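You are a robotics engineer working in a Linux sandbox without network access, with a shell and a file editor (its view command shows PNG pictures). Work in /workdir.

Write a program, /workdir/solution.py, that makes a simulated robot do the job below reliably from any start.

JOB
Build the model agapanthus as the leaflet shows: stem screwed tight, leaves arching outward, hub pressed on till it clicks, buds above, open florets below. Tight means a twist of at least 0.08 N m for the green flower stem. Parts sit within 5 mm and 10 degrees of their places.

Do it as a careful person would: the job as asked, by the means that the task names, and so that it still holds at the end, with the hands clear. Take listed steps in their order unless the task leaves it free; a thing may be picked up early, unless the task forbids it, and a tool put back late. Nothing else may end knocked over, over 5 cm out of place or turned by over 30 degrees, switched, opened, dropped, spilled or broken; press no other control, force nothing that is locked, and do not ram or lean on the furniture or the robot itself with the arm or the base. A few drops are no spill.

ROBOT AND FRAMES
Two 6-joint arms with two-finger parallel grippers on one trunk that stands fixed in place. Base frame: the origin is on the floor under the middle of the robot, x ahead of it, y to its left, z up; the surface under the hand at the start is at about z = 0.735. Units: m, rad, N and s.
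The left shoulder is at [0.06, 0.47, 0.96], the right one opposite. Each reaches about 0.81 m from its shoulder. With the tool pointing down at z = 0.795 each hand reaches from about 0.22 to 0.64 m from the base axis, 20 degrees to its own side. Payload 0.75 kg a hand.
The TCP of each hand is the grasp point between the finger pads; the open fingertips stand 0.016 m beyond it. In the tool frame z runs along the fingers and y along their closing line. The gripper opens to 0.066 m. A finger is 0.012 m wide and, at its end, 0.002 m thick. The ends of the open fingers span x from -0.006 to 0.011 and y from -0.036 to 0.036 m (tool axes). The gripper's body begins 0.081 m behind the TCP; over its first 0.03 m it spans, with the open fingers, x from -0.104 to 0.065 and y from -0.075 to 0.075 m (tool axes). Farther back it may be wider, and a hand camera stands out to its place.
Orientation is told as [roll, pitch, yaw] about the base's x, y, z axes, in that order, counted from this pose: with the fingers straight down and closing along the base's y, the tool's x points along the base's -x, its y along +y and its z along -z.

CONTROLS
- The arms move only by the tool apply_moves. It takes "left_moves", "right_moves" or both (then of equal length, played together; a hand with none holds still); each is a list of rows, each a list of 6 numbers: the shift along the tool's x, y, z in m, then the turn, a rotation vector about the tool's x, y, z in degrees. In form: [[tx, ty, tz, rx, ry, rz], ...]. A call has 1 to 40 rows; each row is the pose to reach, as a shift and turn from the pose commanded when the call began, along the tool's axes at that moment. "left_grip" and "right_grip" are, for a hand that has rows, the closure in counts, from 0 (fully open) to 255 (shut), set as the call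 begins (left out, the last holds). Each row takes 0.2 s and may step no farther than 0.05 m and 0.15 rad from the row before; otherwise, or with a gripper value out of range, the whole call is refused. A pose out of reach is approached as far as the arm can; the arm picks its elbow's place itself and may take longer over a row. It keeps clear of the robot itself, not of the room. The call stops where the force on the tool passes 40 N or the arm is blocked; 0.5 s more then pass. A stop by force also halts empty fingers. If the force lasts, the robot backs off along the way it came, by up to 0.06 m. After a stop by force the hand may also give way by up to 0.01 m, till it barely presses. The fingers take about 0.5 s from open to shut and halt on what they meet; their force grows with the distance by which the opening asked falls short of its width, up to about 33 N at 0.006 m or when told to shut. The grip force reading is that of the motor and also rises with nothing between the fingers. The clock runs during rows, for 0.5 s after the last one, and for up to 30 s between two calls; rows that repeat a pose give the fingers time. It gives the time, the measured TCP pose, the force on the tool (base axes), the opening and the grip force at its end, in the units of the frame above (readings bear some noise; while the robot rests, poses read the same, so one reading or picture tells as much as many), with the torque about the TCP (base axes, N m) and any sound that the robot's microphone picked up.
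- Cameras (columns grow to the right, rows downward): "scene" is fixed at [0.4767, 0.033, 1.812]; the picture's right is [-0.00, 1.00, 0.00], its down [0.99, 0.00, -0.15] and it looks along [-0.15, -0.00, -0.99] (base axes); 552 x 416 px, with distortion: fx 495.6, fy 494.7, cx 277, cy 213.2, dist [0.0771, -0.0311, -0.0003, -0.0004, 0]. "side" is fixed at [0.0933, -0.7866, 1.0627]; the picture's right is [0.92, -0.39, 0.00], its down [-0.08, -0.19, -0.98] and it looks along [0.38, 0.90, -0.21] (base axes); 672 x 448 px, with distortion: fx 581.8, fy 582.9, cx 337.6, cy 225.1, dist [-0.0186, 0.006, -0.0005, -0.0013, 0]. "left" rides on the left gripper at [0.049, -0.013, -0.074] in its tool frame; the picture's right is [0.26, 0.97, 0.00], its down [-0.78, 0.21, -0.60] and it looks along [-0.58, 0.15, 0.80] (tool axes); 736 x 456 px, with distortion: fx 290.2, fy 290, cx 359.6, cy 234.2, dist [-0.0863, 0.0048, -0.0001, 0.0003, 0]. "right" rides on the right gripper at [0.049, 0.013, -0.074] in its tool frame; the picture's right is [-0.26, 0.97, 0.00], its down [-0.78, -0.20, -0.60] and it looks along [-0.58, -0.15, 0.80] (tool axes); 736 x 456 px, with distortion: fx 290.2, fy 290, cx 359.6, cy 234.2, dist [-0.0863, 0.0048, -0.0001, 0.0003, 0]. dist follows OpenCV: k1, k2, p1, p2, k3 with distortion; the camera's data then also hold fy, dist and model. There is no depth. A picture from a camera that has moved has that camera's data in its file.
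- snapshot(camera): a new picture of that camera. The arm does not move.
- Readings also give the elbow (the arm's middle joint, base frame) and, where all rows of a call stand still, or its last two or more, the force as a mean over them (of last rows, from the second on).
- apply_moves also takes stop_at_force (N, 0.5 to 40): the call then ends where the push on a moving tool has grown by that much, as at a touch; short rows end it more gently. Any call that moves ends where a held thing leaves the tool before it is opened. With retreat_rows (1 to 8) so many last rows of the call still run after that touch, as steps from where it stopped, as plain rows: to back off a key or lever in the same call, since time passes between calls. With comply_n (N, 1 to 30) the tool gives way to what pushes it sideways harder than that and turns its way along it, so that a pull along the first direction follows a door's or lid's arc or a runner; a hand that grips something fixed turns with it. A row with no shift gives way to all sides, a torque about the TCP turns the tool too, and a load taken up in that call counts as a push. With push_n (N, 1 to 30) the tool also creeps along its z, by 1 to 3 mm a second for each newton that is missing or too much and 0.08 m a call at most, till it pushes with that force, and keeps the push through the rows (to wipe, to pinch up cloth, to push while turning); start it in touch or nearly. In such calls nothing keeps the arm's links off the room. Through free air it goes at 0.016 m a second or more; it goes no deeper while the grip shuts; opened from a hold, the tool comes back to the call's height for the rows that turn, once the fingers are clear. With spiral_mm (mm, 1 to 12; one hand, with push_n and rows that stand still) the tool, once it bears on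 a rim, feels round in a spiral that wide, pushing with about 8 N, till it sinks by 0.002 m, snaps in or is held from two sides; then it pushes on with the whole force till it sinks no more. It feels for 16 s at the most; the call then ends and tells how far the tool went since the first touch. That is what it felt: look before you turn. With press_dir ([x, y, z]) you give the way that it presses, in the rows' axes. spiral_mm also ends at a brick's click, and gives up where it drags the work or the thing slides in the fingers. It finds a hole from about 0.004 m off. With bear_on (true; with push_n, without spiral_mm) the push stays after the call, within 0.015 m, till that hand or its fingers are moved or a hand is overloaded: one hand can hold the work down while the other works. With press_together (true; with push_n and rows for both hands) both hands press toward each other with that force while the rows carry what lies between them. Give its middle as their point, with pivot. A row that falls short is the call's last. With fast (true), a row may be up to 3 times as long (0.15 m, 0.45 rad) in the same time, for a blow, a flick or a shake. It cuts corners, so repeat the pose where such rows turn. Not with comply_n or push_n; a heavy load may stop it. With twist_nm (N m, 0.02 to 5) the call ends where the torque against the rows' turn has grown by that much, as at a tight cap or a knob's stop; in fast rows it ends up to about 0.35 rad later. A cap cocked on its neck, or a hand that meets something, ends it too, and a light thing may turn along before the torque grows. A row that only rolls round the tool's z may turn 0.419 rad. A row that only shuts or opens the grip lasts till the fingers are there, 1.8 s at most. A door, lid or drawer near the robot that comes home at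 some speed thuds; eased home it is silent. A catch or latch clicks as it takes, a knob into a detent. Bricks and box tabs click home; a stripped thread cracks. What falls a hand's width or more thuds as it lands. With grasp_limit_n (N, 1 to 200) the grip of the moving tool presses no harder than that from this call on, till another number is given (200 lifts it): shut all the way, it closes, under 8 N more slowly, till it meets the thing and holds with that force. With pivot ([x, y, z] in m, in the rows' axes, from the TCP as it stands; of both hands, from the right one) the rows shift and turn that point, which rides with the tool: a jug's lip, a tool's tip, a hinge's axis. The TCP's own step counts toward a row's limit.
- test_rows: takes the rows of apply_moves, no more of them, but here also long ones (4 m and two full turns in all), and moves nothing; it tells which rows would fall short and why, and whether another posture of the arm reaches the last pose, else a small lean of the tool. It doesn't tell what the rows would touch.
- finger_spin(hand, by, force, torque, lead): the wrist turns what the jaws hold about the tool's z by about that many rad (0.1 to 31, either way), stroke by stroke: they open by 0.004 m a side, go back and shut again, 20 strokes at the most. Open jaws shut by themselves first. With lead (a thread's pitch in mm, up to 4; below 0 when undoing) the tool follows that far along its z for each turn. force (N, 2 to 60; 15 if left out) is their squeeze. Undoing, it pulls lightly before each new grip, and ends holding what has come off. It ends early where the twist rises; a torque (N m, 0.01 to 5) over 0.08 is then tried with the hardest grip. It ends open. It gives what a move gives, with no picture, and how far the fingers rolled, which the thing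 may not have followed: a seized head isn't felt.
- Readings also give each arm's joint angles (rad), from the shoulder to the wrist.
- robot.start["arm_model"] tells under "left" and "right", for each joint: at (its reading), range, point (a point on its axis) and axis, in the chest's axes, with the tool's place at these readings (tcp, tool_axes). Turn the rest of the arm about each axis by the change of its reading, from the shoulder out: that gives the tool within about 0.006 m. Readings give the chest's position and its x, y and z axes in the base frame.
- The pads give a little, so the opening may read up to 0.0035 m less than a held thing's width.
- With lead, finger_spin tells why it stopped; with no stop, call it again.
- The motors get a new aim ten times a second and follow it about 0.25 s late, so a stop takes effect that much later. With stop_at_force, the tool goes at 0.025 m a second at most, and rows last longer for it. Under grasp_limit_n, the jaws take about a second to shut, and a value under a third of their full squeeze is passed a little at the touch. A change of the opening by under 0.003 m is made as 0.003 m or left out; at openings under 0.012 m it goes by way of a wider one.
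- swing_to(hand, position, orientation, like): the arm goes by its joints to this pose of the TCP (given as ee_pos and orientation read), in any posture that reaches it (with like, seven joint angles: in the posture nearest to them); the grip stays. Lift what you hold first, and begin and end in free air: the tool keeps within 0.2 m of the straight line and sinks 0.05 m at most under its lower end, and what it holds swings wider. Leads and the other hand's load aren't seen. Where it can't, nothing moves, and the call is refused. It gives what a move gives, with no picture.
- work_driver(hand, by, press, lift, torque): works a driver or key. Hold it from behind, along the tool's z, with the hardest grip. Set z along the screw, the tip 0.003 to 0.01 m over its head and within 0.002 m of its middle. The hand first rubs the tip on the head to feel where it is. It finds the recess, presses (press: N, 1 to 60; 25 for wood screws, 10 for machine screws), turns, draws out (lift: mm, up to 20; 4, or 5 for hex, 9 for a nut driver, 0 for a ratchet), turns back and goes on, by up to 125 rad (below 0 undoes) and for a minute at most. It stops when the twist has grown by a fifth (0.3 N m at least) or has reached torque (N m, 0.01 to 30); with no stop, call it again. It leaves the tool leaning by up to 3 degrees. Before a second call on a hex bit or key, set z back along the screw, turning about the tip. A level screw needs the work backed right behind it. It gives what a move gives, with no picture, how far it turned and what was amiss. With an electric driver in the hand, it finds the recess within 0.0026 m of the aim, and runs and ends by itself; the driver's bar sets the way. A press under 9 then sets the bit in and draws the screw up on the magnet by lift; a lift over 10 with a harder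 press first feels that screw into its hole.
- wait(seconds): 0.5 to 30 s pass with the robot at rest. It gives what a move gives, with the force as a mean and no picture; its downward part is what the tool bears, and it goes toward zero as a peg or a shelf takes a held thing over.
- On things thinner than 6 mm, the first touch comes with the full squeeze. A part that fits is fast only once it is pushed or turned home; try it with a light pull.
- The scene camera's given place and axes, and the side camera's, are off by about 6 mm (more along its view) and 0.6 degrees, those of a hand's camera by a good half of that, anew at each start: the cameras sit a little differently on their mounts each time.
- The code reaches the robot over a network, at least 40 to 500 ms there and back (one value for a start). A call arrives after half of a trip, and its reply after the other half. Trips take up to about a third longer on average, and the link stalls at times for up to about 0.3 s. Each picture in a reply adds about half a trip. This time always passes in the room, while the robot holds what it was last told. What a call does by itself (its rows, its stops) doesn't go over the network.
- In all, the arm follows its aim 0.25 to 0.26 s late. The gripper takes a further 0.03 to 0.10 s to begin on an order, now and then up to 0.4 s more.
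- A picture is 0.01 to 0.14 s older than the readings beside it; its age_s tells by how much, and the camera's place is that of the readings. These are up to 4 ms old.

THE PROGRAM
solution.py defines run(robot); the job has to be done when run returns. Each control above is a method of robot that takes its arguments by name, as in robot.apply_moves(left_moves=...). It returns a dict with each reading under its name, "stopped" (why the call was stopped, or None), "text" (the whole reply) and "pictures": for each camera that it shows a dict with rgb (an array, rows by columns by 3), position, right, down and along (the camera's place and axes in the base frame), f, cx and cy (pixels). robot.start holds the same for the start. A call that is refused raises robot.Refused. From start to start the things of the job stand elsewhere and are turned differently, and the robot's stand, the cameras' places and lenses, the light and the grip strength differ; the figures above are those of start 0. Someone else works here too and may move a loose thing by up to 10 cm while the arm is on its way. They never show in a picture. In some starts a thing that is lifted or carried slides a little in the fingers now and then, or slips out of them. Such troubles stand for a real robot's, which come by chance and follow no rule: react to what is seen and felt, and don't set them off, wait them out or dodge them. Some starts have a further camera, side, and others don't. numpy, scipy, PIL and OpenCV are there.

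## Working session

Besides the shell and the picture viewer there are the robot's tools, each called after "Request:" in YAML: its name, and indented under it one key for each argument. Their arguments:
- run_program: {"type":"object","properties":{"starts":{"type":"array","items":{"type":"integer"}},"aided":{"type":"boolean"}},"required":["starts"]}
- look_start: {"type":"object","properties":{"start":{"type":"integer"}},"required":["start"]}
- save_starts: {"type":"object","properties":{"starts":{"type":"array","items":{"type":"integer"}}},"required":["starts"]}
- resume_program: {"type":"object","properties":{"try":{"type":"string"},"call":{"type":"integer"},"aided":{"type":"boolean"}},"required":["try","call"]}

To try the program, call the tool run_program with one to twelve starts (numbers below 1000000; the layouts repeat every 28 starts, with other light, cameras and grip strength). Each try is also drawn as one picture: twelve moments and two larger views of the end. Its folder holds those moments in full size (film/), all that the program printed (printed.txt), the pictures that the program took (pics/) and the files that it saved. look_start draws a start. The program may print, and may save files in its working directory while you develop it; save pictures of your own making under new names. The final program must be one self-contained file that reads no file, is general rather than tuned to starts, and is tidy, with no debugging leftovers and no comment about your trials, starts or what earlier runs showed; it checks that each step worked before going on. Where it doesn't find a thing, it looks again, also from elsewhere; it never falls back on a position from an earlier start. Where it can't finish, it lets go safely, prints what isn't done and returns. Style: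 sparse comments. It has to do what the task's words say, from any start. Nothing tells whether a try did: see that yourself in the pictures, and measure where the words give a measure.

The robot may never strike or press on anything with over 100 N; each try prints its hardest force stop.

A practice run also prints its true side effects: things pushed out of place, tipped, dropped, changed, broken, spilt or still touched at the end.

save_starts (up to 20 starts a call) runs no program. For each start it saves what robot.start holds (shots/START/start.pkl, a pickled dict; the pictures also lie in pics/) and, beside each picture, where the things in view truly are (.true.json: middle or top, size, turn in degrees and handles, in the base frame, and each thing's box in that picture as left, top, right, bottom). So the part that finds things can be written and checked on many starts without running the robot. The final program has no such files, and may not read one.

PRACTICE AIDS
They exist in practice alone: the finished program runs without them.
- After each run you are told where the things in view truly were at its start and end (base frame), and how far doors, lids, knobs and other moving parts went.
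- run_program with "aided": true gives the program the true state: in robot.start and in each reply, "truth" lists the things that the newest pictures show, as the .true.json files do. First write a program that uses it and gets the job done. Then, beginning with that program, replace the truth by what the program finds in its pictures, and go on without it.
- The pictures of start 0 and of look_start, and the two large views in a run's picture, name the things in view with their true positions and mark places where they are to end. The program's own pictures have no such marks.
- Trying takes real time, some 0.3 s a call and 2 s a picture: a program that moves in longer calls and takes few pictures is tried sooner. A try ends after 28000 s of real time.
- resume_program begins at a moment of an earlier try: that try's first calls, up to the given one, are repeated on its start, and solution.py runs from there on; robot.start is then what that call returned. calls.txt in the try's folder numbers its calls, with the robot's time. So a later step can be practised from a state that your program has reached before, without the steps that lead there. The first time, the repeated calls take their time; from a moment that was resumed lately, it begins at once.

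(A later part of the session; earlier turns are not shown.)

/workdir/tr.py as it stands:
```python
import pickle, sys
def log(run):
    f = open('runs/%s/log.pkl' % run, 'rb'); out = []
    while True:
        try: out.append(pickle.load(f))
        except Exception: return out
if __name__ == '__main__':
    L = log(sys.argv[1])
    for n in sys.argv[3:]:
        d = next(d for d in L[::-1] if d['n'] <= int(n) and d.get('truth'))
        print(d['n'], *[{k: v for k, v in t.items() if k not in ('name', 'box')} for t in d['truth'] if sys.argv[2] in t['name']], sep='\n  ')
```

Request:
run_program:
  starts: [73,74,75,76,77,78,79,80,81,82,84,85]
  aided: true

```text
start 73: the program ran to its end; ended at 1634 s after 1066 calls; force stops 0; side effects: none; picture: runs/044_start73/film.png
truly, at the start (base frame, m): stone plinth middle [0.485, 0.055, 0.761], turned -91.0 degrees; strap leaf middle [0.377, -0.252, 0.786], turned -83.0 degrees; strap leaf middle [0.426, -0.247, 0.786], turned -83.0 degrees; strap leaf middle [0.476, -0.241, 0.786], turned -83.0 degrees; strap leaf middle [0.526, -0.235, 0.786], turned -83.0 degrees; purple bud middle [0.38, 0.448, 0.778], turned -90.0 degrees; purple bud middle [0.38, 0.383, 0.778], turned -90.0 degrees; purple bud middle [0.38, 0.318, 0.778], turned -90.0 degrees; purple bud middle [0.38, 0.253, 0.778], turned -90.0 degrees; purple bud middle [0.45, 0.448, 0.778], turned -90.0 degrees; purple bud middle [0.45, 0.383, 0.778], turned -90.0 degrees; open blue floret middle [0.43, 0.489, 0.745], turned -103.0 degrees; open blue floret middle [0.331, 0.131, 0.745], turned -162.0 degrees; open blue floret middle [0.442, 0.506, 0.745], turned 115.0 degrees; open blue floret middle [0.527, 0.188, 0.745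], turned 31.0 degrees; open blue floret middle [0.416, 0.162, 0.745], turned 137.0 degrees
truly, at the end (base frame, m): stone plinth middle [0.342, -0.035, 0.761], turned -91.0 degrees; strap leaf middle [0.412, -0.035, 0.804], turned -1.0 degrees; strap leaf middle [0.343, 0.034, 0.804], turned 89.0 degrees; strap leaf middle [0.273, -0.034, 0.804], turned 179.0 degrees; strap leaf middle [0.342, -0.104, 0.804], turned -91.0 degrees; purple bud middle [0.367, -0.053, 0.979], turned -21.0 degrees; purple bud middle [0.312, -0.036, 0.979], turned 115.0 degrees; purple bud middle [0.332, -0.063, 0.979], turned 165.0 degrees; purple bud middle [0.335, -0.006, 0.98], turned -129.0 degrees; purple bud middle [0.367, -0.019, 0.98], turned -173.0 degrees; purple bud middle [0.339, -0.037, 0.989], turned 102.0 degrees; open blue floret middle [0.304, -0.061, 0.958], turned -69.0 degrees; open blue floret middle [0.357, -0.079, 0.958], turned 153.0 degrees; open blue floret middle [0.389, -0.036, 0.958], turned 49.0 degrees; open blue floret middle [0.304, -0.008, 0.958], turned -6.0 degrees; open blue floret middle [0.357, 0.01, 0.958], turned 21.0 degrees
The agapanthus is built.

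start 74: the program ran to its end; ended at 1749 s after 1168 calls; force stops 0; side effects: none; picture: runs/044_start74/film.png
truly, at the start (base frame, m): stone plinth middle [0.462, 0.037, 0.761], turned -81.0 degrees; strap leaf middle [0.375, -0.252, 0.786], turned -90.0 degrees; strap leaf middle [0.425, -0.252, 0.786], turned -90.0 degrees; strap leaf middle [0.475, -0.252, 0.786], turned -90.0 degrees; strap leaf middle [0.525, -0.252, 0.786], turned -90.0 degrees; purple bud middle [0.38, 0.448, 0.778], turned -90.0 degrees; purple bud middle [0.38, 0.383, 0.778], turned -90.0 degrees; purple bud middle [0.38, 0.318, 0.778], turned -90.0 degrees; purple bud middle [0.38, 0.253, 0.778], turned -90.0 degrees; purple bud middle [0.45, 0.448, 0.778], turned -90.0 degrees; purple bud middle [0.45, 0.382, 0.778], turned -90.0 degrees; open blue floret middle [0.316, 0.456, 0.745], turned -164.0 degrees; open blue floret middle [0.456, -0.057, 0.745], turned 28.0 degrees; open blue floret middle [0.532, 0.15, 0.745], turned -117.0 degrees; open blue floret middle [0.353, 0.043, 0.745], turned -133.0 degrees; open blue floret middle [0.576, 0.163, 0.745], turned -12.0 degrees
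truly, at the end (base frame, m): stone plinth middle [0.353, 0.091, 0.761], turned -74.0 degrees; strap leaf middle [0.42, 0.111, 0.804], turned 16.0 degrees; strap leaf middle [0.373, 0.025, 0.804], turned -74.0 degrees; strap leaf middle [0.334, 0.158, 0.804], turned 106.0 degrees; strap leaf middle [0.287, 0.072, 0.804], turned -164.0 degrees; purple bud middle [0.328, 0.075, 0.979], turned -51.0 degrees; purple bud middle [0.352, 0.088, 0.989], turned 148.0 degrees; purple bud middle [0.362, 0.12, 0.979], turned -95.0 degrees; purple bud middle [0.33, 0.111, 0.979], turned -123.0 degrees; purple bud middle [0.383, 0.091, 0.979], turned -23.0 degrees; purple bud middle [0.363, 0.064, 0.98], turned -7.0 degrees; open blue floret middle [0.392, 0.117, 0.958], turned -38.0 degrees; open blue floret middle [0.391, 0.064, 0.958], turned 94.0 degrees; open blue floret middle [0.307, 0.094, 0.959], turned 33.0 degrees; open blue floret middle [0.338, 0.048, 0.958], turned 143.0 degrees; open blue floret middle [0.341, 0.136, 0.958], turned 33.0 degrees
The agapanthus is built.

start 75: the program ran to its end; ended at 1526 s after 1045 calls; force stops 0; side effects: none; picture: runs/044_start75/film.png
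truly, at the start (base frame, m): stone plinth middle [0.447, -0.019, 0.761], turned -96.0 degrees; strap leaf middle [0.375, -0.352, 0.786], turned -90.0 degrees; strap leaf middle [0.425, -0.352, 0.786], turned -90.0 degrees; strap leaf middle [0.475, -0.352, 0.786], turned -90.0 degrees; strap leaf middle [0.525, -0.352, 0.786], turned -90.0 degrees; purple bud middle [0.38, 0.348, 0.778], turned -90.0 degrees; purple bud middle [0.38, 0.283, 0.778], turned -90.0 degrees; purple bud middle [0.38, 0.218, 0.778], turned -90.0 degrees; purple bud middle [0.38, 0.153, 0.778], turned -90.0 degrees; purple bud middle [0.45, 0.348, 0.778], turned -90.0 degrees; purple bud middle [0.45, 0.282, 0.778], turned -90.0 degrees; open blue floret middle [0.564, -0.047, 0.745], turned -173.0 degrees; open blue floret middle [0.326, 0.127, 0.745], turned -159.0 degrees; open blue floret middle [0.487, 0.46, 0.737], turned 10.0 degrees; open blue floret middle [0.589, 0.216, 0.745], turned 134.0 degrees; open blue floret middle [0.397, 0.396, 0.745], turned -112.0 degrees
truly, at the end (base frame, m): stone plinth middle [0.372, -0.073, 0.761], turned -111.0 degrees; strap leaf middle [0.396, -0.009, 0.804], turned 69.0 degrees; strap leaf middle [0.307, -0.05, 0.804], turned 159.0 degrees; strap leaf middle [0.347, -0.138, 0.804], turned -111.0 degrees; strap leaf middle [0.437, -0.097, 0.804], turned -21.0 degrees; purple bud middle [0.37, -0.104, 0.979], turned 2.0 degrees; purple bud middle [0.344, -0.084, 0.98], turned -76.0 degrees; purple bud middle [0.354, -0.05, 0.98], turned -110.0 degrees; purple bud middle [0.4, -0.084, 0.979], turned -110.0 degrees; purple bud middle [0.37, -0.07, 0.989], turned 22.0 degrees; purple bud middle [0.391, -0.05, 0.979], turned -65.0 degrees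; open blue floret middle [0.398, -0.112, 0.958], turned -163.0 degrees; open blue floret middle [0.417, -0.061, 0.958], turned -15.0 degrees; open blue floret middle [0.328, -0.057, 0.958], turned 10.0 degrees; open blue floret middle [0.343, -0.11, 0.958], turned 97.0 degrees; open blue floret middle [0.374, -0.027, 0.958], turned 14.0 degrees
The agapanthus is built.

start 76: the program ran to its end; ended at 2139 s after 1173 calls; force stops 0; side effects: none; picture: runs/044_start76/film.png
truly, at the start (base frame, m): stone plinth middle [0.455, 0.041, 0.761], turned -88.0 degrees; strap leaf middle [0.372, -0.242, 0.786], turned -89.0 degrees; strap leaf middle [0.422, -0.242, 0.786], turned -89.0 degrees; strap leaf middle [0.472, -0.241, 0.786], turned -89.0 degrees; strap leaf middle [0.522, -0.24, 0.786], turned -89.0 degrees; purple bud middle [0.38, 0.448, 0.778], turned -90.0 degrees; purple bud middle [0.38, 0.383, 0.778], turned -90.0 degrees; purple bud middle [0.38, 0.318, 0.778], turned -90.0 degrees; purple bud middle [0.38, 0.253, 0.778], turned -90.0 degrees; purple bud middle [0.45, 0.448, 0.778], turned -90.0 degrees; purple bud middle [0.45, 0.382, 0.778], turned -90.0 degrees; open blue floret middle [0.353, -0.011, 0.745], turned -137.0 degrees; open blue floret middle [0.362, 0.144, 0.745], turned -146.0 degrees; open blue floret middle [0.492, 0.144, 0.745], turned -118.0 degrees; open blue floret middle [0.699, 0.398, 0.745], turned -26.0 degrees; open blue floret middle [0.325, 0.418, 0.745], turned -25.0 degrees
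truly, at the end (base frame, m): stone plinth middle [0.342, -0.046, 0.761], turned -96.0 degrees; strap leaf middle [0.348, 0.023, 0.804], turned 84.0 degrees; strap leaf middle [0.335, -0.115, 0.804], turned -96.0 degrees; strap leaf middle [0.273, -0.039, 0.804], turned 174.0 degrees; strap leaf middle [0.411, -0.054, 0.804], turned -6.0 degrees; purple bud middle [0.327, -0.019, 0.979], turned -145.0 degrees; purple bud middle [0.313, -0.053, 0.979], turned 128.0 degrees; purple bud middle [0.339, -0.076, 0.979], turned -151.0 degrees; purple bud middle [0.361, -0.023, 0.98], turned -103.0 degrees; purple bud middle [0.37, -0.056, 0.98], turned -83.0 degrees; purple bud middle [0.344, -0.048, 0.989], turned -174.0 degrees; open blue floret middle [0.347, 0.0, 0.958], turned 51.0 degrees; open blue floret middle [0.366, -0.086, 0.958], turned -137.0 degrees; open blue floret middle [0.311, -0.081, 0.958], turned 87.0 degrees; open blue floret middle [0.3, -0.027, 0.958], turned -53.0 degrees; open blue floret middle [0.387, -0.035, 0.958], turned -38.0 degrees
The agapanthus is built.

start 77: the program ran to its end; ended at 1951 s after 1199 calls; force stops 0; side effects: none; picture: runs/044_start77/film.png
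truly, at the start (base frame, m): stone plinth middle [0.485, -0.016, 0.761], turned -92.0 degrees; strap leaf middle [0.372, -0.352, 0.786], turned -88.0 degrees; strap leaf middle [0.422, -0.35, 0.786], turned -88.0 degrees; strap leaf middle [0.472, -0.349, 0.786], turned -88.0 degrees; strap leaf middle [0.522, -0.347, 0.786], turned -88.0 degrees; purple bud middle [0.38, 0.348, 0.778], turned -90.0 degrees; purple bud middle [0.38, 0.283, 0.778], turned -90.0 degrees; purple bud middle [0.38, 0.218, 0.778], turned -90.0 degrees; purple bud middle [0.38, 0.153, 0.778], turned -90.0 degrees; purple bud middle [0.45, 0.348, 0.778], turned -90.0 degrees; purple bud middle [0.45, 0.283, 0.778], turned -90.0 degrees; open blue floret middle [0.383, 0.06, 0.745], turned -31.0 degrees; open blue floret middle [0.477, 0.09, 0.745], turned 86.0 degrees; open blue floret middle [0.296, 0.289, 0.745], turned 25.0 degrees; open blue floret middle [0.64, 0.337, 0.745], turned 39.0 degrees; open blue floret middle [0.55, 0.18, 0.76], turned 34.0 degrees
truly, at the end (base frame, m): stone plinth middle [0.382, -0.099, 0.761], turned -82.0 degrees; strap leaf middle [0.313, -0.109, 0.804], turned -172.0 degrees; strap leaf middle [0.391, -0.168, 0.804], turned -82.0 degrees; strap leaf middle [0.372, -0.031, 0.804], turned 98.0 degrees; strap leaf middle [0.45, -0.089, 0.804], turned 8.0 degrees; purple bud middle [0.412, -0.102, 0.98], turned -39.0 degrees; purple bud middle [0.389, -0.127, 0.98], turned 169.0 degrees; purple bud middle [0.36, -0.079, 0.98], turned -109.0 degrees; purple bud middle [0.381, -0.096, 0.989], turned 8.0 degrees; purple bud middle [0.355, -0.113, 0.98], turned -27.0 degrees; purple bud middle [0.395, -0.073, 0.98], turned -53.0 degrees; open blue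 floret middle [0.424, -0.08, 0.958], turned -5.0 degrees; open blue floret middle [0.414, -0.133, 0.958], turned -77.0 degrees; open blue floret middle [0.376, -0.053, 0.958], turned 25.0 degrees; open blue floret middle [0.359, -0.139, 0.958], turned 24.0 degrees; open blue floret middle [0.337, -0.09, 0.958], turned -142.0 degrees
The agapanthus is built.

start 78: the program ran to its end; ended at 1791 s after 1339 calls; force stops 0; side effects: none; picture: runs/044_start78/film.png
truly, at the start (base frame, m): stone plinth middle [0.396, 0.035, 0.761], turned -103.0 degrees; strap leaf middle [0.325, -0.302, 0.786], turned -90.0 degrees; strap leaf middle [0.375, -0.302, 0.786], turned -90.0 degrees; strap leaf middle [0.425, -0.302, 0.786], turned -90.0 degrees; strap leaf middle [0.475, -0.302, 0.786], turned -90.0 degrees; purple bud middle [0.33, 0.398, 0.778], turned -90.0 degrees; purple bud middle [0.33, 0.333, 0.778], turned -90.0 degrees; purple bud middle [0.33, 0.268, 0.778], turned -90.0 degrees; purple bud middle [0.33, 0.203, 0.778], turned -90.0 degrees; purple bud middle [0.4, 0.398, 0.778], turned -90.0 degrees; purple bud middle [0.4, 0.332, 0.778], turned -90.0 degrees; open blue floret middle [0.291, 0.137, 0.745], turned -59.0 degrees; open blue floret middle [0.539, 0.056, 0.745], turned -33.0 degrees; open blue floret middle [0.267, 0.203, 0.745], turned 172.0 degrees; open blue floret middle [0.278, 0.432, 0.745], turned 125.0 degrees; open blue floret middle [0.569, 0.441, 0.745], turned 15.0 degrees
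truly, at the end (base frame, m): stone plinth middle [0.308, 0.025, 0.761], turned -94.0 degrees; strap leaf middle [0.377, 0.02, 0.804], turned -4.0 degrees; strap leaf middle [0.239, 0.029, 0.804], turned 176.0 degrees; strap leaf middle [0.313, 0.094, 0.804], turned 86.0 degrees; strap leaf middle [0.304, -0.044, 0.804], turned -94.0 degrees; purple bud middle [0.282, 0.01, 0.979], turned -84.0 degrees; purple bud middle [0.319, 0.053, 0.979], turned -96.0 degrees; purple bud middle [0.284, 0.041, 0.98], turned -124.0 degrees; purple bud middle [0.306, 0.027, 0.989], turned -60.0 degrees; purple bud middle [0.317, -0.002, 0.98], turned -1.0 degrees; purple bud middle [0.337, 0.021, 0.98], turned 48.0 degrees; open blue floret middle [0.295, 0.069, 0.958], turned 56.0 degrees; open blue floret middle [0.262, 0.027, 0.958], turned -52.0 degrees; open blue floret middle [0.344, -0.005, 0.958], turned 33.0 degrees; open blue floret middle [0.291, -0.018, 0.958], turned 98.0 degrees; open blue floret middle [0.347, 0.05, 0.958], turned -45.0 degrees
The agapanthus is built.

start 79: the program ran to its end; ended at 1633 s after 1205 calls; force stops 0; side effects: none; picture: runs/044_start79/film.png
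truly, at the start (base frame, m): stone plinth middle [0.521, 0.055, 0.761], turned -93.0 degrees; strap leaf middle [0.42, -0.232, 0.786], turned -92.0 degrees; strap leaf middle [0.469, -0.233, 0.786], turned -92.0 degrees; strap leaf middle [0.519, -0.235, 0.786], turned -92.0 degrees; strap leaf middle [0.569, -0.236, 0.786], turned -92.0 degrees; purple bud middle [0.43, 0.448, 0.778], turned -90.0 degrees; purple bud middle [0.43, 0.383, 0.778], turned -90.0 degrees; purple bud middle [0.43, 0.318, 0.778], turned -90.0 degrees; purple bud middle [0.43, 0.253, 0.778], turned -90.0 degrees; purple bud middle [0.5, 0.448, 0.778], turned -90.0 degrees; purple bud middle [0.5, 0.383, 0.778], turned -90.0 degrees; open blue floret middle [0.53, 0.155, 0.745], turned 110.0 degrees; open blue floret middle [0.399, 0.195, 0.745], turned -35.0 degrees; open blue floret middle [0.396, 0.531, 0.743], turned -42.0 degrees; open blue floret middle [0.676, 0.395, 0.745], turned -12.0 degrees; open blue floret middle [0.366, 0.373, 0.745], turned -15.0 degrees
truly, at the end (base frame, m): stone plinth middle [0.399, 0.081, 0.761], turned -99.0 degrees; strap leaf middle [0.467, 0.071, 0.804], turned -9.0 degrees; strap leaf middle [0.409, 0.15, 0.804], turned 81.0 degrees; strap leaf middle [0.388, 0.013, 0.804], turned -99.0 degrees; strap leaf middle [0.33, 0.092, 0.804], turned 171.0 degrees; purple bud middle [0.375, 0.101, 0.979], turned -135.0 degrees; purple bud middle [0.372, 0.068, 0.98], turned -95.0 degrees; purple bud middle [0.408, 0.053, 0.98], turned -21.0 degrees; purple bud middle [0.428, 0.081, 0.98], turned 9.0 degrees; purple bud middle [0.399, 0.08, 0.989], turned -96.0 degrees; purple bud middle [0.412, 0.108, 0.979], turned -84.0 degrees; open blue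 floret middle [0.39, 0.127, 0.958], turned 73.0 degrees; open blue floret middle [0.352, 0.086, 0.958], turned -55.0 degrees; open blue floret middle [0.434, 0.051, 0.958], turned -11.0 degrees; open blue floret middle [0.383, 0.038, 0.959], turned 95.0 degrees; open blue floret middle [0.439, 0.104, 0.959], turned -18.0 degrees
The agapanthus is built.

start 80: the program ran to its end; ended at 1624 s after 1184 calls; force stops 0; side effects: none; picture: runs/044_start80/film.png
truly, at the start (base frame, m): stone plinth middle [0.457, -0.049, 0.761], turned -100.0 degrees; strap leaf middle [0.375, -0.352, 0.786], turned -90.0 degrees; strap leaf middle [0.425, -0.352, 0.786], turned -90.0 degrees; strap leaf middle [0.475, -0.352, 0.786], turned -90.0 degrees; strap leaf middle [0.525, -0.352, 0.786], turned -90.0 degrees; purple bud middle [0.38, 0.348, 0.778], turned -90.0 degrees; purple bud middle [0.38, 0.283, 0.778], turned -90.0 degrees; purple bud middle [0.38, 0.218, 0.778], turned -90.0 degrees; purple bud middle [0.38, 0.153, 0.778], turned -90.0 degrees; purple bud middle [0.45, 0.348, 0.778], turned -90.0 degrees; purple bud middle [0.45, 0.283, 0.778], turned -90.0 degrees; open blue floret middle [0.359, -0.062, 0.745], turned -112.0 degrees; open blue floret middle [0.492, 0.097, 0.756], turned 174.0 degrees; open blue floret middle [0.312, 0.391, 0.745], turned 112.0 degrees; open blue floret middle [0.301, 0.089, 0.745], turned 75.0 degrees; open blue floret middle [0.569, -0.141, 0.745], turned -25.0 degrees
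truly, at the end (base frame, m): stone plinth middle [0.38, -0.076, 0.761], turned -119.0 degrees; strap leaf middle [0.32, -0.042, 0.804], turned 151.0 degrees; strap leaf middle [0.347, -0.136, 0.804], turned -119.0 degrees; strap leaf middle [0.413, -0.015, 0.804], turned 61.0 degrees; strap leaf middle [0.441, -0.108, 0.804], turned -29.0 degrees; purple bud middle [0.361, -0.053, 0.979], turned -133.0 degrees; purple bud middle [0.386, -0.105, 0.979], turned 34.0 degrees; purple bud middle [0.409, -0.082, 0.98], turned 104.0 degrees; purple bud middle [0.384, -0.075, 0.989], turned 153.0 degrees; purple bud middle [0.353, -0.089, 0.979], turned 91.0 degrees; purple bud middle [0.394, -0.049, 0.979], turned -142.0 degrees; open blue floret middle [0.413, -0.109, 0.958], turned -153.0 degrees; open blue floret middle [0.422, -0.056, 0.958], turned 76.0 degrees; open blue floret middle [0.359, -0.117, 0.958], turned 87.0 degrees; open blue floret middle [0.375, -0.03, 0.958], turned 25.0 degrees; open blue floret middle [0.335, -0.067, 0.958], turned 94.0 degrees
The agapanthus is built.

start 81: the program ran to its end; ended at 1535 s after 1066 calls; force stops 0; side effects: none; picture: runs/044_start81/film.png
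truly, at the start (base frame, m): stone plinth middle [0.467, 0.042, 0.761], turned -77.0 degrees; strap leaf middle [0.375, -0.252, 0.786], turned -90.0 degrees; strap leaf middle [0.425, -0.252, 0.786], turned -90.0 degrees; strap leaf middle [0.475, -0.252, 0.786], turned -90.0 degrees; strap leaf middle [0.525, -0.252, 0.786], turned -90.0 degrees; purple bud middle [0.38, 0.448, 0.778], turned -90.0 degrees; purple bud middle [0.38, 0.383, 0.778], turned -90.0 degrees; purple bud middle [0.38, 0.318, 0.778], turned -90.0 degrees; purple bud middle [0.38, 0.253, 0.778], turned -90.0 degrees; purple bud middle [0.45, 0.448, 0.778], turned -90.0 degrees; purple bud middle [0.45, 0.382, 0.778], turned -90.0 degrees; open blue floret middle [0.325, 0.375, 0.745], turned 175.0 degrees; open blue floret middle [0.303, 0.099, 0.745], turned 61.0 degrees; open blue floret middle [0.373, 0.155, 0.745], turned -124.0 degrees; open blue floret middle [0.383, 0.513, 0.745], turned -78.0 degrees; open blue floret middle [0.68, 0.362, 0.745], turned -176.0 degrees
truly, at the end (base frame, m): stone plinth middle [0.359, -0.045, 0.761], turned -79.0 degrees; strap leaf middle [0.427, -0.033, 0.804], turned 11.0 degrees; strap leaf middle [0.373, -0.113, 0.804], turned -79.0 degrees; strap leaf middle [0.347, 0.023, 0.804], turned 101.0 degrees; strap leaf middle [0.291, -0.058, 0.804], turned -169.0 degrees; purple bud middle [0.345, -0.019, 0.98], turned -147.0 degrees; purple bud middle [0.329, -0.049, 0.979], turned 134.0 degrees; purple bud middle [0.355, -0.075, 0.979], turned -164.0 degrees; purple bud middle [0.379, -0.023, 0.98], turned -158.0 degrees; purple bud middle [0.386, -0.058, 0.98], turned -81.0 degrees; purple bud middle [0.359, -0.049, 0.989], turned 112.0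 degrees; open blue floret middle [0.405, -0.038, 0.958], turned -23.0 degrees; open blue floret middle [0.38, -0.086, 0.958], turned 87.0 degrees; open blue floret middle [0.329, -0.079, 0.959], turned 74.0 degrees; open blue floret middle [0.366, 0.001, 0.958], turned 31.0 degrees; open blue floret middle [0.317, -0.023, 0.958], turned 48.0 degrees
The agapanthus is built.

start 82: the program ran to its end; ended at 2210 s after 1479 calls; force stops 0; side effects: none; picture: runs/044_start82/film.png
truly, at the start (base frame, m): stone plinth middle [0.49, 0.06, 0.761], turned -104.0 degrees; strap leaf middle [0.375, -0.252, 0.786], turned -90.0 degrees; strap leaf middle [0.425, -0.252, 0.786], turned -90.0 degrees; strap leaf middle [0.475, -0.252, 0.786], turned -90.0 degrees; strap leaf middle [0.525, -0.252, 0.786], turned -90.0 degrees; purple bud middle [0.38, 0.448, 0.778], turned -90.0 degrees; purple bud middle [0.38, 0.383, 0.778], turned -90.0 degrees; purple bud middle [0.38, 0.318, 0.778], turned -90.0 degrees; purple bud middle [0.38, 0.253, 0.778], turned -90.0 degrees; purple bud middle [0.45, 0.448, 0.778], turned -90.0 degrees; purple bud middle [0.45, 0.382, 0.778], turned -90.0 degrees; open blue floret middle [0.587, 0.338, 0.745], turned 130.0 degrees; open blue floret middle [0.335, 0.045, 0.745], turned 139.0 degrees; open blue floret middle [0.632, 0.462, 0.745], turned 128.0 degrees; open blue floret middle [0.297, 0.248, 0.745], turned 11.0 degrees; open blue floret middle [0.57, 0.199, 0.745], turned -56.0 degrees
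truly, at the end (base frame, m): stone plinth middle [0.362, 0.055, 0.761], turned -89.0 degrees; strap leaf middle [0.431, 0.056, 0.804], turned 1.0 degrees; strap leaf middle [0.361, 0.124, 0.804], turned 91.0 degrees; strap leaf middle [0.293, 0.053, 0.804], turned -179.0 degrees; strap leaf middle [0.362, -0.014, 0.804], turned -89.0 degrees; purple bud middle [0.334, 0.048, 0.98], turned -144.0 degrees; purple bud middle [0.38, 0.079, 0.979], turned -99.0 degrees; purple bud middle [0.347, 0.08, 0.98], turned -122.0 degrees; purple bud middle [0.359, 0.026, 0.98], turned -8.0 degrees; purple bud middle [0.389, 0.043, 0.98], turned 107.0 degrees; purple bud middle [0.36, 0.052, 0.989], turned -168.0 degrees; open blue floret middle [0.337, 0.016, 0.959], turned 97.0 degrees; open blue floret middle [0.362, 0.101, 0.958], turned 60.0 degrees; open blue floret middle [0.39, 0.018, 0.958], turned 174.0 degrees; open blue floret middle [0.406, 0.069, 0.958], turned -12.0 degrees; open blue floret middle [0.318, 0.069, 0.958], turned -48.0 degrees
The agapanthus is built.

start 84: the program ran to its end; ended at 1623 s after 1102 calls; force stops 0; side effects: none; picture: runs/044_start84/film.png
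truly, at the start (base frame, m): stone plinth middle [0.5, 0.041, 0.761], turned -113.0 degrees; strap leaf middle [0.375, -0.302, 0.786], turned -90.0 degrees; strap leaf middle [0.425, -0.302, 0.786], turned -90.0 degrees; strap leaf middle [0.475, -0.302, 0.786], turned -90.0 degrees; strap leaf middle [0.525, -0.302, 0.786], turned -90.0 degrees; purple bud middle [0.388, 0.398, 0.778], turned -88.0 degrees; purple bud middle [0.389, 0.333, 0.778], turned -88.0 degrees; purple bud middle [0.391, 0.268, 0.778], turned -88.0 degrees; purple bud middle [0.393, 0.203, 0.778], turned -88.0 degrees; purple bud middle [0.458, 0.4, 0.778], turned -88.0 degrees; purple bud middle [0.459, 0.335, 0.778], turned -88.0 degrees; open blue floret middle [0.321, 0.105, 0.745], turned 54.0 degrees; open blue floret middle [0.264, 0.162, 0.739], turned 114.0 degrees; open blue floret middle [0.414, 0.444, 0.745], turned 82.0 degrees; open blue floret middle [0.569, 0.178, 0.745], turned -66.0 degrees; open blue floret middle [0.573, 0.242, 0.745], turned 173.0 degrees
truly, at the end (base frame, m): stone plinth middle [0.357, -0.03, 0.761], turned -111.0 degrees; strap leaf middle [0.382, 0.034, 0.804], turned 69.0 degrees; strap leaf middle [0.422, -0.055, 0.804], turned -21.0 degrees; strap leaf middle [0.332, -0.095, 0.804], turned -111.0 degrees; strap leaf middle [0.293, -0.005, 0.804], turned 159.0 degrees; purple bud middle [0.385, -0.039, 0.98], turned -86.0 degrees; purple bud middle [0.328, -0.038, 0.979], turned -111.0 degrees; purple bud middle [0.34, -0.006, 0.98], turned -106.0 degrees; purple bud middle [0.356, -0.028, 0.989], turned -64.0 degrees; purple bud middle [0.357, -0.06, 0.98], turned -7.0 degrees; purple bud middle [0.374, -0.006, 0.98], turned -64.0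 degrees; open blue floret middle [0.402, -0.02, 0.958], turned -17.0 degrees; open blue floret middle [0.381, -0.07, 0.958], turned 91.0 degrees; open blue floret middle [0.361, 0.016, 0.958], turned 55.0 degrees; open blue floret middle [0.315, -0.012, 0.959], turned -118.0 degrees; open blue floret middle [0.326, -0.064, 0.959], turned 123.0 degrees
The agapanthus is built.

start 85: the program ran to its end; ended at 1538 s after 1029 calls; force stops 0; side effects: none; picture: runs/044_start85/film.png
truly, at the start (base frame, m): stone plinth middle [0.462, -0.048, 0.761], turned -78.0 degrees; strap leaf middle [0.378, -0.341, 0.786], turned -92.0 degrees; strap leaf middle [0.428, -0.343, 0.786], turned -92.0 degrees; strap leaf middle [0.478, -0.345, 0.786], turned -92.0 degrees; strap leaf middle [0.528, -0.347, 0.786], turned -92.0 degrees; purple bud middle [0.38, 0.348, 0.778], turned -90.0 degrees; purple bud middle [0.38, 0.283, 0.778], turned -90.0 degrees; purple bud middle [0.38, 0.218, 0.778], turned -90.0 degrees; purple bud middle [0.38, 0.153, 0.778], turned -90.0 degrees; purple bud middle [0.45, 0.348, 0.778], turned -90.0 degrees; purple bud middle [0.45, 0.282, 0.778], turned -90.0 degrees; open blue floret middle [0.528, 0.412, 0.745], turned -85.0 degrees; open blue floret middle [0.38, 0.07, 0.745], turned 116.0 degrees; open blue floret middle [0.661, 0.284, 0.745], turned -68.0 degrees; open blue floret middle [0.576, 0.389, 0.745], turned 53.0 degrees; open blue floret middle [0.286, 0.156, 0.745], turned 32.0 degrees
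truly, at the end (base frame, m): stone plinth middle [0.42, -0.091, 0.761], turned -80.0 degrees; strap leaf middle [0.488, -0.08, 0.804], turned 10.0 degrees; strap leaf middle [0.431, -0.159, 0.804], turned -80.0 degrees; strap leaf middle [0.409, -0.022, 0.804], turned 100.0 degrees; strap leaf middle [0.351, -0.102, 0.804], turned -170.0 degrees; purple bud middle [0.413, -0.119, 0.98], turned -15.0 degrees; purple bud middle [0.39, -0.095, 0.979], turned -56.0 degrees; purple bud middle [0.442, -0.071, 0.98], turned 74.0 degrees; purple bud middle [0.417, -0.092, 0.989], turned 3.0 degrees; purple bud middle [0.407, -0.064, 0.98], turned -129.0 degrees; purple bud middle [0.447, -0.104, 0.979], turned 59.0 degrees; open blue floret middle [0.427, -0.045, 0.958], turned 51.0 degrees; open blue floret middle [0.387, -0.123, 0.958], turned 95.0 degrees; open blue floret middle [0.378, -0.07, 0.959], turned -33.0 degrees; open blue floret middle [0.465, -0.083, 0.958], turned 40.0 degrees; open blue floret middle [0.442, -0.132, 0.958], turned -170.0 degrees
The agapanthus is built.
```

```bash
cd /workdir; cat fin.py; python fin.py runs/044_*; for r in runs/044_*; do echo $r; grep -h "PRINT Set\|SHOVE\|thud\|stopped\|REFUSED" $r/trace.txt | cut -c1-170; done
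```

```text
# final truth of runs: each flower's distance along its socket, aside, and tilt
import sys, numpy as np
from tr import log
for run in sys.argv[1:]:
    run = run.rstrip('/').split('/')[-1]
    T = next(d['truth'] for d in log(run)[::-1] if d.get('truth'))
    P = next(np.array(t['centre']) for t in T if 'plinth' in t['name']); C = np.r_[P[:2], 0.9365]
    out = []
    for name in ('bud', 'floret', 'leaf'):
        out.append(name + ' ' + ' '.join('%.0f/%d' % (1e3 * np.linalg.norm((t['centre'] - C)[:2 if name == 'leaf' else 3]), t['tilt']) for t in T if name in t['name'] and 'leaflet' not in t['name']))
    print(run, *out)
044_start73 bud 52/38 52/38 52/38 53/37 53/37 53/7 floret 51/68 51/68 52/69 51/69 52/69 leaf 70/4 69/4 69/4 69/4
044_start74 bud 52/39 53/7 52/38 52/39 52/38 52/37 floret 52/69 51/68 51/67 50/69 51/68 leaf 70/4 69/4 70/4 69/4
044_start75 bud 53/39 53/37 52/36 52/38 53/6 52/38 floret 52/69 51/69 52/68 52/69 51/69 leaf 68/4 69/4 70/4 69/4
044_start76 bud 53/39 52/38 52/38 53/37 53/37 53/5 floret 51/68 51/69 51/69 51/68 51/69 leaf 69/4 69/4 69/4 69/4
044_start77 bud 53/37 52/35 53/37 53/7 53/37 52/37 floret 51/69 51/68 51/69 51/68 51/68 leaf 70/4 70/4 69/4 69/4
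044_start78 bud 52/38 52/39 52/36 53/5 52/35 52/36 floret 51/68 51/68 52/69 51/69 51/69 leaf 69/4 69/4 69/4 69/4
044_start79 bud 53/39 53/36 53/37 52/37 53/2 52/38 floret 52/68 52/68 51/69 51/67 51/67 leaf 69/4 70/4 69/4 70/4
044_start80 bud 52/38 52/38 53/37 53/6 52/39 52/38 floret 51/69 51/69 51/69 51/69 51/68 leaf 69/4 68/4 69/4 69/4
044_start81 bud 53/37 52/39 52/39 53/37 53/37 53/7 floret 51/69 51/69 51/67 51/69 52/69 leaf 69/4 69/4 69/4 69/4
044_start82 bud 52/36 52/39 52/35 52/35 53/37 53/7 floret 51/66 51/69 51/68 51/69 51/69 leaf 69/4 69/4 69/4 69/4
044_start84 bud 53/37 52/39 53/36 53/5 53/37 53/36 floret 51/69 51/69 51/69 51/67 51/67 leaf 69/4 70/4 70/4 69/4
044_start85 bud 52/35 52/38 53/37 53/6 53/37 52/38 floret 51/69 51/69 52/68 51/69 51/69 leaf 69/4 69/4 70/4 70/4
runs/044_start73
[973 t1445 w1613 c116] PRINT Setback: the floret is not where it should be
runs/044_start74
runs/044_start75
runs/044_start76
runs/044_start77
[117 t282 w285 c33] PRINT Setback: the plinth is not where it should be
runs/044_start78
[85 t197 w213 c23] PRINT Setback: the plinth is not where it should be
[549 t813 w886 c67] PRINT Setback: the leaf does not go into its seat
runs/044_start79
runs/044_start80
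runs/044_start81
[86 t210 w223 c27] PRINT Setback: the plinth is not where it should be
runs/044_start82
[457 t767 w805 c50] PRINT Setback: the leaf does not go into its seat
[616 t902 w1025 c56] PRINT Setback: the leaf does not go into its seat
runs/044_start84
[986 t1385 w1633 c117] SHOVE floret [604.6 197.5 735.2] z[-0.87 -0.44  0.22] yaw -67
[1000 t1421 w1668 c124] PRINT Setback: no floret could be brought to its seat
runs/044_start85
[742 t1068 w1217 c82] PRINT Setback: the bud is not where it should be
```

```bash
cd /workdir; show(){ awk -v lo=$2 -v hi=$3 '{n=substr($1,2)+0; if (n>=lo && n<=hi) print}' runs/$1/trace.txt | grep -v "drive\|travel" | cut -c1-190; }; show 044_start82 372 470 | tail -52
```

```text
[419 t736 w751 c48] measure [0.8  0.96] leaf [32.2  0.4 25.5] z[-0.83 -0.04 -0.55] yaw 96 in right plinth [357.9  52.3 734.8] z[0. 0. 1.] yaw 90
[419 t736 w751 c48] sight aside 0.5 over mouth 2.5 turn 0.5
[422 t739 w755 c48] measure [0.78 0.96] leaf [32.2  0.2 25.6] z[-0.83 -0.03 -0.56] yaw 96 in right plinth [357.9  52.1 734.7] z[0. 0. 1.] yaw 90
[422 t739 w755 c48] sight aside 1.6 over mouth 1.9 turn 0.6
[425 t741 w759 c48] measure [0.79 0.96] leaf [31.9 -0.  25.4] z[-0.83 -0.03 -0.56] yaw 95 in right plinth [357.8  52.5 734.6] z[0. 0. 1.] yaw 90
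[425 t741 w759 c48] sight aside 2.0 over mouth 2.2 turn 1.3
[428 t743 w763 c48] measure [0.78] leaf [33.7  0.5 26.1] z[-0.83 -0.04 -0.55] yaw 96 in right
[428 t743 w763 c48] measure [0.79] leaf [33.7  0.6 26.1] z[-0.83 -0.04 -0.55] yaw 96 in right
[428 t743 w763 c48] measure [0.75] leaf [32.4  0.4 26.4] z[-0.83 -0.04 -0.55] yaw 96 in right
[428 t743 w763 c48] measure [0.78] leaf [33.6  0.5 26.2] z[-0.83 -0.04 -0.55] yaw 96 in right
[428 t743 w763 c48] measure [0.8] leaf [33.6  0.5 26.3] z[-0.83 -0.04 -0.55] yaw 96 in right
[428 t743 w763 c48] measure [0.79] leaf [32.1  0.3 26.5] z[-0.83 -0.04 -0.55] yaw 96 in right
[428 t743 w763 c48] measure [0.79] leaf [33.6  0.5 26.4] z[-0.83 -0.04 -0.55] yaw 96 in right
[430 t743 w766 c49] measure [0.76 0.95] leaf [32.7  0.4 25.7] z[-0.83 -0.04 -0.56] yaw 96 in right plinth [357.6  51.8 734.3] z[0. 0. 1.] yaw 90
[430 t743 w766 c49] sight aside 1.4 over mouth 2.1 turn 1.0
[434 t748 w770 c49] measure [0.77 0.98] leaf [32.3  0.4 25.6] z[-0.83 -0.04 -0.56] yaw 96 in right plinth [358.   52.1 734.6] z[0. 0. 1.] yaw 90
[434 t748 w770 c49] sight aside 0.7 over mouth 6.7 turn 0.8
[438 t751 w775 c49] measure [0.73 0.96] leaf [32.2  0.4 25.6] z[-0.83 -0.04 -0.56] yaw 96 in right plinth [358.1  52.1 734.8] z[0. 0. 1.] yaw 90
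[438 t751 w775 c49] sight aside 0.0 over mouth 1.9 turn 0.5
[441 t753 w779 c49] measure [0.77 0.97] leaf [32.  -0.1 25.5] z[-0.83 -0.03 -0.56] yaw 95 in right plinth [358.   52.3 734.8] z[0. 0. 1.] yaw 90
[441 t753 w779 c49] sight aside 1.7 over mouth 0.3 turn 0.8
[444 t755 w784 c49] measure [0.78 0.97] leaf [32.1  0.2 25.3] z[-0.83 -0.03 -0.55] yaw 96 in right plinth [358.   52.3 735. ] z[0. 0. 1.] yaw 90
[444 t755 w784 c49] sight aside 1.2 over mouth -2.4 turn 0.3
[447 t757 w788 c49] measure [0.79 0.97] leaf [32.6 -0.3 25.3] z[-0.84 -0.02 -0.54] yaw 95 in right plinth [358.1  52.4 734.8] z[0. 0. 1.] yaw 90
[447 t757 w788 c49] sight aside 1.1 over mouth -3.4 turn 0.8
[450 t759 w792 c49] measure [0.81 0.97] leaf [32.7 -0.1 25.2] z[-0.84 -0.03 -0.54] yaw 95 in right plinth [358.1  52.5 734.8] z[0. 0. 1.] yaw 90
[450 t759 w792 c49] sight aside 1.1 over mouth -3.9 turn 0.2
[453 t762 w797 c49] measure [0.81 0.97] leaf [32.7 -0.3 25.2] z[-0.84 -0.02 -0.54] yaw 95 in right plinth [358.1  52.6 734.8] z[0. 0. 1.] yaw 90
[453 t762 w797 c49] sight aside 1.2 over mouth -4.2 turn 0.5
[456 t764 w802 c50] measure [0.78] leaf [33.4  0.4 25.4] z[-0.85 -0.04 -0.53] yaw 96 in right
[456 t764 w802 c50] measure [0.78] leaf [33.4  0.4 25.4] z[-0.85 -0.04 -0.53] yaw 96 in right
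[456 t764 w802 c50] measure [0.76] leaf [33.4  0.4 25.2] z[-0.85 -0.04 -0.53] yaw 95 in right
[456 t764 w802 c50] measure [0.61] leaf [24.8 -1.4 34.6] z[-0.73 -0.01 -0.68] yaw 95 in right
[456 t764 w802 c50] measure [0.77] leaf [33.4  0.4 25.1] z[-0.85 -0.04 -0.53] yaw 95 in right
[456 t764 w802 c50] measure [0.8] leaf [33.4  0.4 25.4] z[-0.84 -0.04 -0.53] yaw 96 in right
[456 t764 w802 c50] measure [0.79] leaf [33.5  0.4 25.4] z[-0.85 -0.04 -0.53] yaw 96 in right
[457 t767 w805 c50] PRINT Setback: the leaf does not go into its seat
[457 t767 w805 c50] POINT recover_457
[458 t769 w807 c50] POINT leaf1_458
[458 t769 w807 c50] INSERT leaf right 1.3
[460 t775 w816 c50] measure [0.94] plinth [358.6  51.7 734.6] z[0. 0. 1.] yaw 90
[463 t778 w821 c51] measure [0.7] leaf [33.4  0.3 26.4] z[-0.86 -0.04 -0.51] yaw 96 in right
[463 t778 w821 c51] measure [0.72] leaf [33.4  0.3 26.6] z[-0.86 -0.04 -0.52] yaw 96 in right
[463 t778 w821 c51] measure [0.64] leaf [43.9  0.6 35.6] z[-0.82 -0.04 -0.57] yaw 96 in right
[463 t778 w821 c51] measure [0.66] leaf [33.9  1.8 19.4] z[-0.92 -0.05 -0.4 ] yaw 93 in right
[463 t778 w821 c51] measure [0.8] leaf [22.7 -1.8 37.3] z[-0.73 -0.01 -0.68] yaw 95 in right
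[463 t778 w821 c51] measure [0.71] leaf [34.2  0.5 27.2] z[-0.85 -0.04 -0.52] yaw 95 in right
[463 t778 w822 c51] measure [0.67] leaf [32.4  0.1 26.7] z[-0.85 -0.04 -0.52] yaw 96 in right
[465 t778 w824 c51] measure [0.79 0.97] leaf [33.5  0.5 26. ] z[-0.86 -0.04 -0.51] yaw 95 in right plinth [358.   51.8 734.5] z[0. 0. 1.] yaw 90
[465 t778 w824 c51] sight aside 1.1 over mouth 11.5 turn 2.0
[468 t781 w828 c51] measure [0.78 0.98] leaf [33.8  0.4 26.1] z[-0.87 -0.05 -0.5 ] yaw 96 in right plinth [357.9  51.8 734.5] z[0. 0. 1.] yaw 90
[468 t781 w828 c51] sight aside 0.5 over mouth 7.8 turn 1.8
```

```bash
cd /workdir; for r in 044_start82 044_start78; do grep -h "TAKE\|PASS\|INSERT\|PUTDOWN\|Setback" runs/$r/trace.txt | cut -c1-120 | sed -n 1,22p; done
```

```text
[55 t136 w178 c20] TAKE floret [306.5  14.6 736.7] z[0.65 0.73 0.21] yaw -34 left 10 0.4
[66 t174 w198 c21] PUTDOWN left
[106 t251 w259 c25] TAKE stem [ 499.9 -163.3  739. ] z[0. 0. 1.] yaw -0 right 1 0.1
[119 t271 w274 c26] INSERT stem right 0.0
[245 t503 w470 c31] TAKE leaf [ 369.5 -221.2  739.8] z[0.   0.01 1.  ] yaw -90 right 1 1.1
[256 t528 w488 c32] INSERT leaf right 0.5
[297 t571 w551 c37] TAKE leaf [ 419.5 -221.4  739.7] z[0. 0. 1.] yaw -90 right 19 0.3
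[311 t599 w571 c38] PASS right 35 [ 0.39 -0.03  0.92]
[327 t629 w605 c40] PASS left 0 [ 0.35 -0.06  0.94]
[343 t664 w645 c42] INSERT leaf right 1.4
[457 t767 w805 c50] PRINT Setback: the leaf does not go into its seat
[458 t769 w807 c50] INSERT leaf right 1.3
[616 t902 w1025 c56] PRINT Setback: the leaf does not go into its seat
[617 t904 w1027 c56] PUTDOWN right
[632 t942 w1062 c60] TAKE leaf [395.8 -58.1 738.7] z[ 0.65 -0.76  0.05] yaw 41 right 67 0.8
[646 t972 w1085 c61] PASS right 14 [ 0.38 -0.03  0.85]
[666 t1010 w1130 c64] INSERT leaf left 0.1
[727 t1072 w1227 c70] TAKE leaf [ 519.3 -222.7  739.1] z[0.   0.01 1.  ] yaw -90 right 14 0.2
[738 t1093 w1243 c71] INSERT leaf right 0.1
[773 t1129 w1295 c73] TAKE leaf [ 468.7 -223.9  739.2] z[ 0. -0.  1.] yaw -90 right 8 0.2
[784 t1150 w1310 c74] INSERT leaf right 0.6
[826 t1209 w1376 c79] TAKE hub [358.9 -75.1 733.7] z[-0. -0.  1.] yaw -4 right 20 0.3
[56 t122 w164 c19] TAKE floret [325.4 156.7 735.8] z[-0.86 -0.47  0.23] yaw 116 left 10 0.4
[67 t158 w184 c20] PUTDOWN left
[85 t197 w213 c23] PRINT Setback: the plinth is not where it should be
[128 t273 w277 c30] TAKE stem [ 458.6 -206.7  739.3] z[ 0. -0.  1.] yaw 0 right 1 0.1
[137 t287 w293 c30] INSERT stem right 0.0
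[273 t502 w483 c38] TAKE leaf [ 329.8 -266.1  739.1] z[-0.  0.  1.] yaw -89 right 20 0.1
[282 t519 w497 c39] PASS right 6 [0.43 0.05 0.9 ]
[297 t548 w533 c43] PASS left 27 [0.37 0.01 0.84]
[314 t578 w565 c44] INSERT leaf right 0.3
[352 t606 w609 c49] TAKE leaf [ 429.3 -265.8  739.3] z[-0.    0.01  1.  ] yaw -90 right 19 0.3
[363 t628 w628 c51] PASS right 34 [ 0.36 -0.07  0.87]
[377 t653 w659 c53] PASS left 40 [0.39 0.06 0.95]
[395 t679 w691 c55] PASS right 14 [ 0.35 -0.09  0.9 ]
[410 t710 w726 c57] INSERT leaf left 0.1
[549 t813 w886 c67] PRINT Setback: the leaf does not go into its seat
[550 t815 w888 c67] INSERT leaf left 0.1
[588 t847 w947 c71] TAKE leaf [ 479.5 -265.5  739. ] z[-0.    0.01  1.  ] yaw -90 right 8 0.2
[599 t867 w963 c72] INSERT leaf right 0.1
[652 t904 w1024 c76] TAKE leaf [ 379.2 -266.1  739.4] z[-0.    0.01  1.  ] yaw -90 right 8 0.2
[663 t922 w1038 c77] INSERT leaf right 0.7
[698 t976 w1101 c83] TAKE hub [ 366.5 -106.   733.4] z[-0.   -0.02  1.  ] yaw 90 right 15 0.3
[710 t1002 w1123 c84] INSERT hub right 0.1
```

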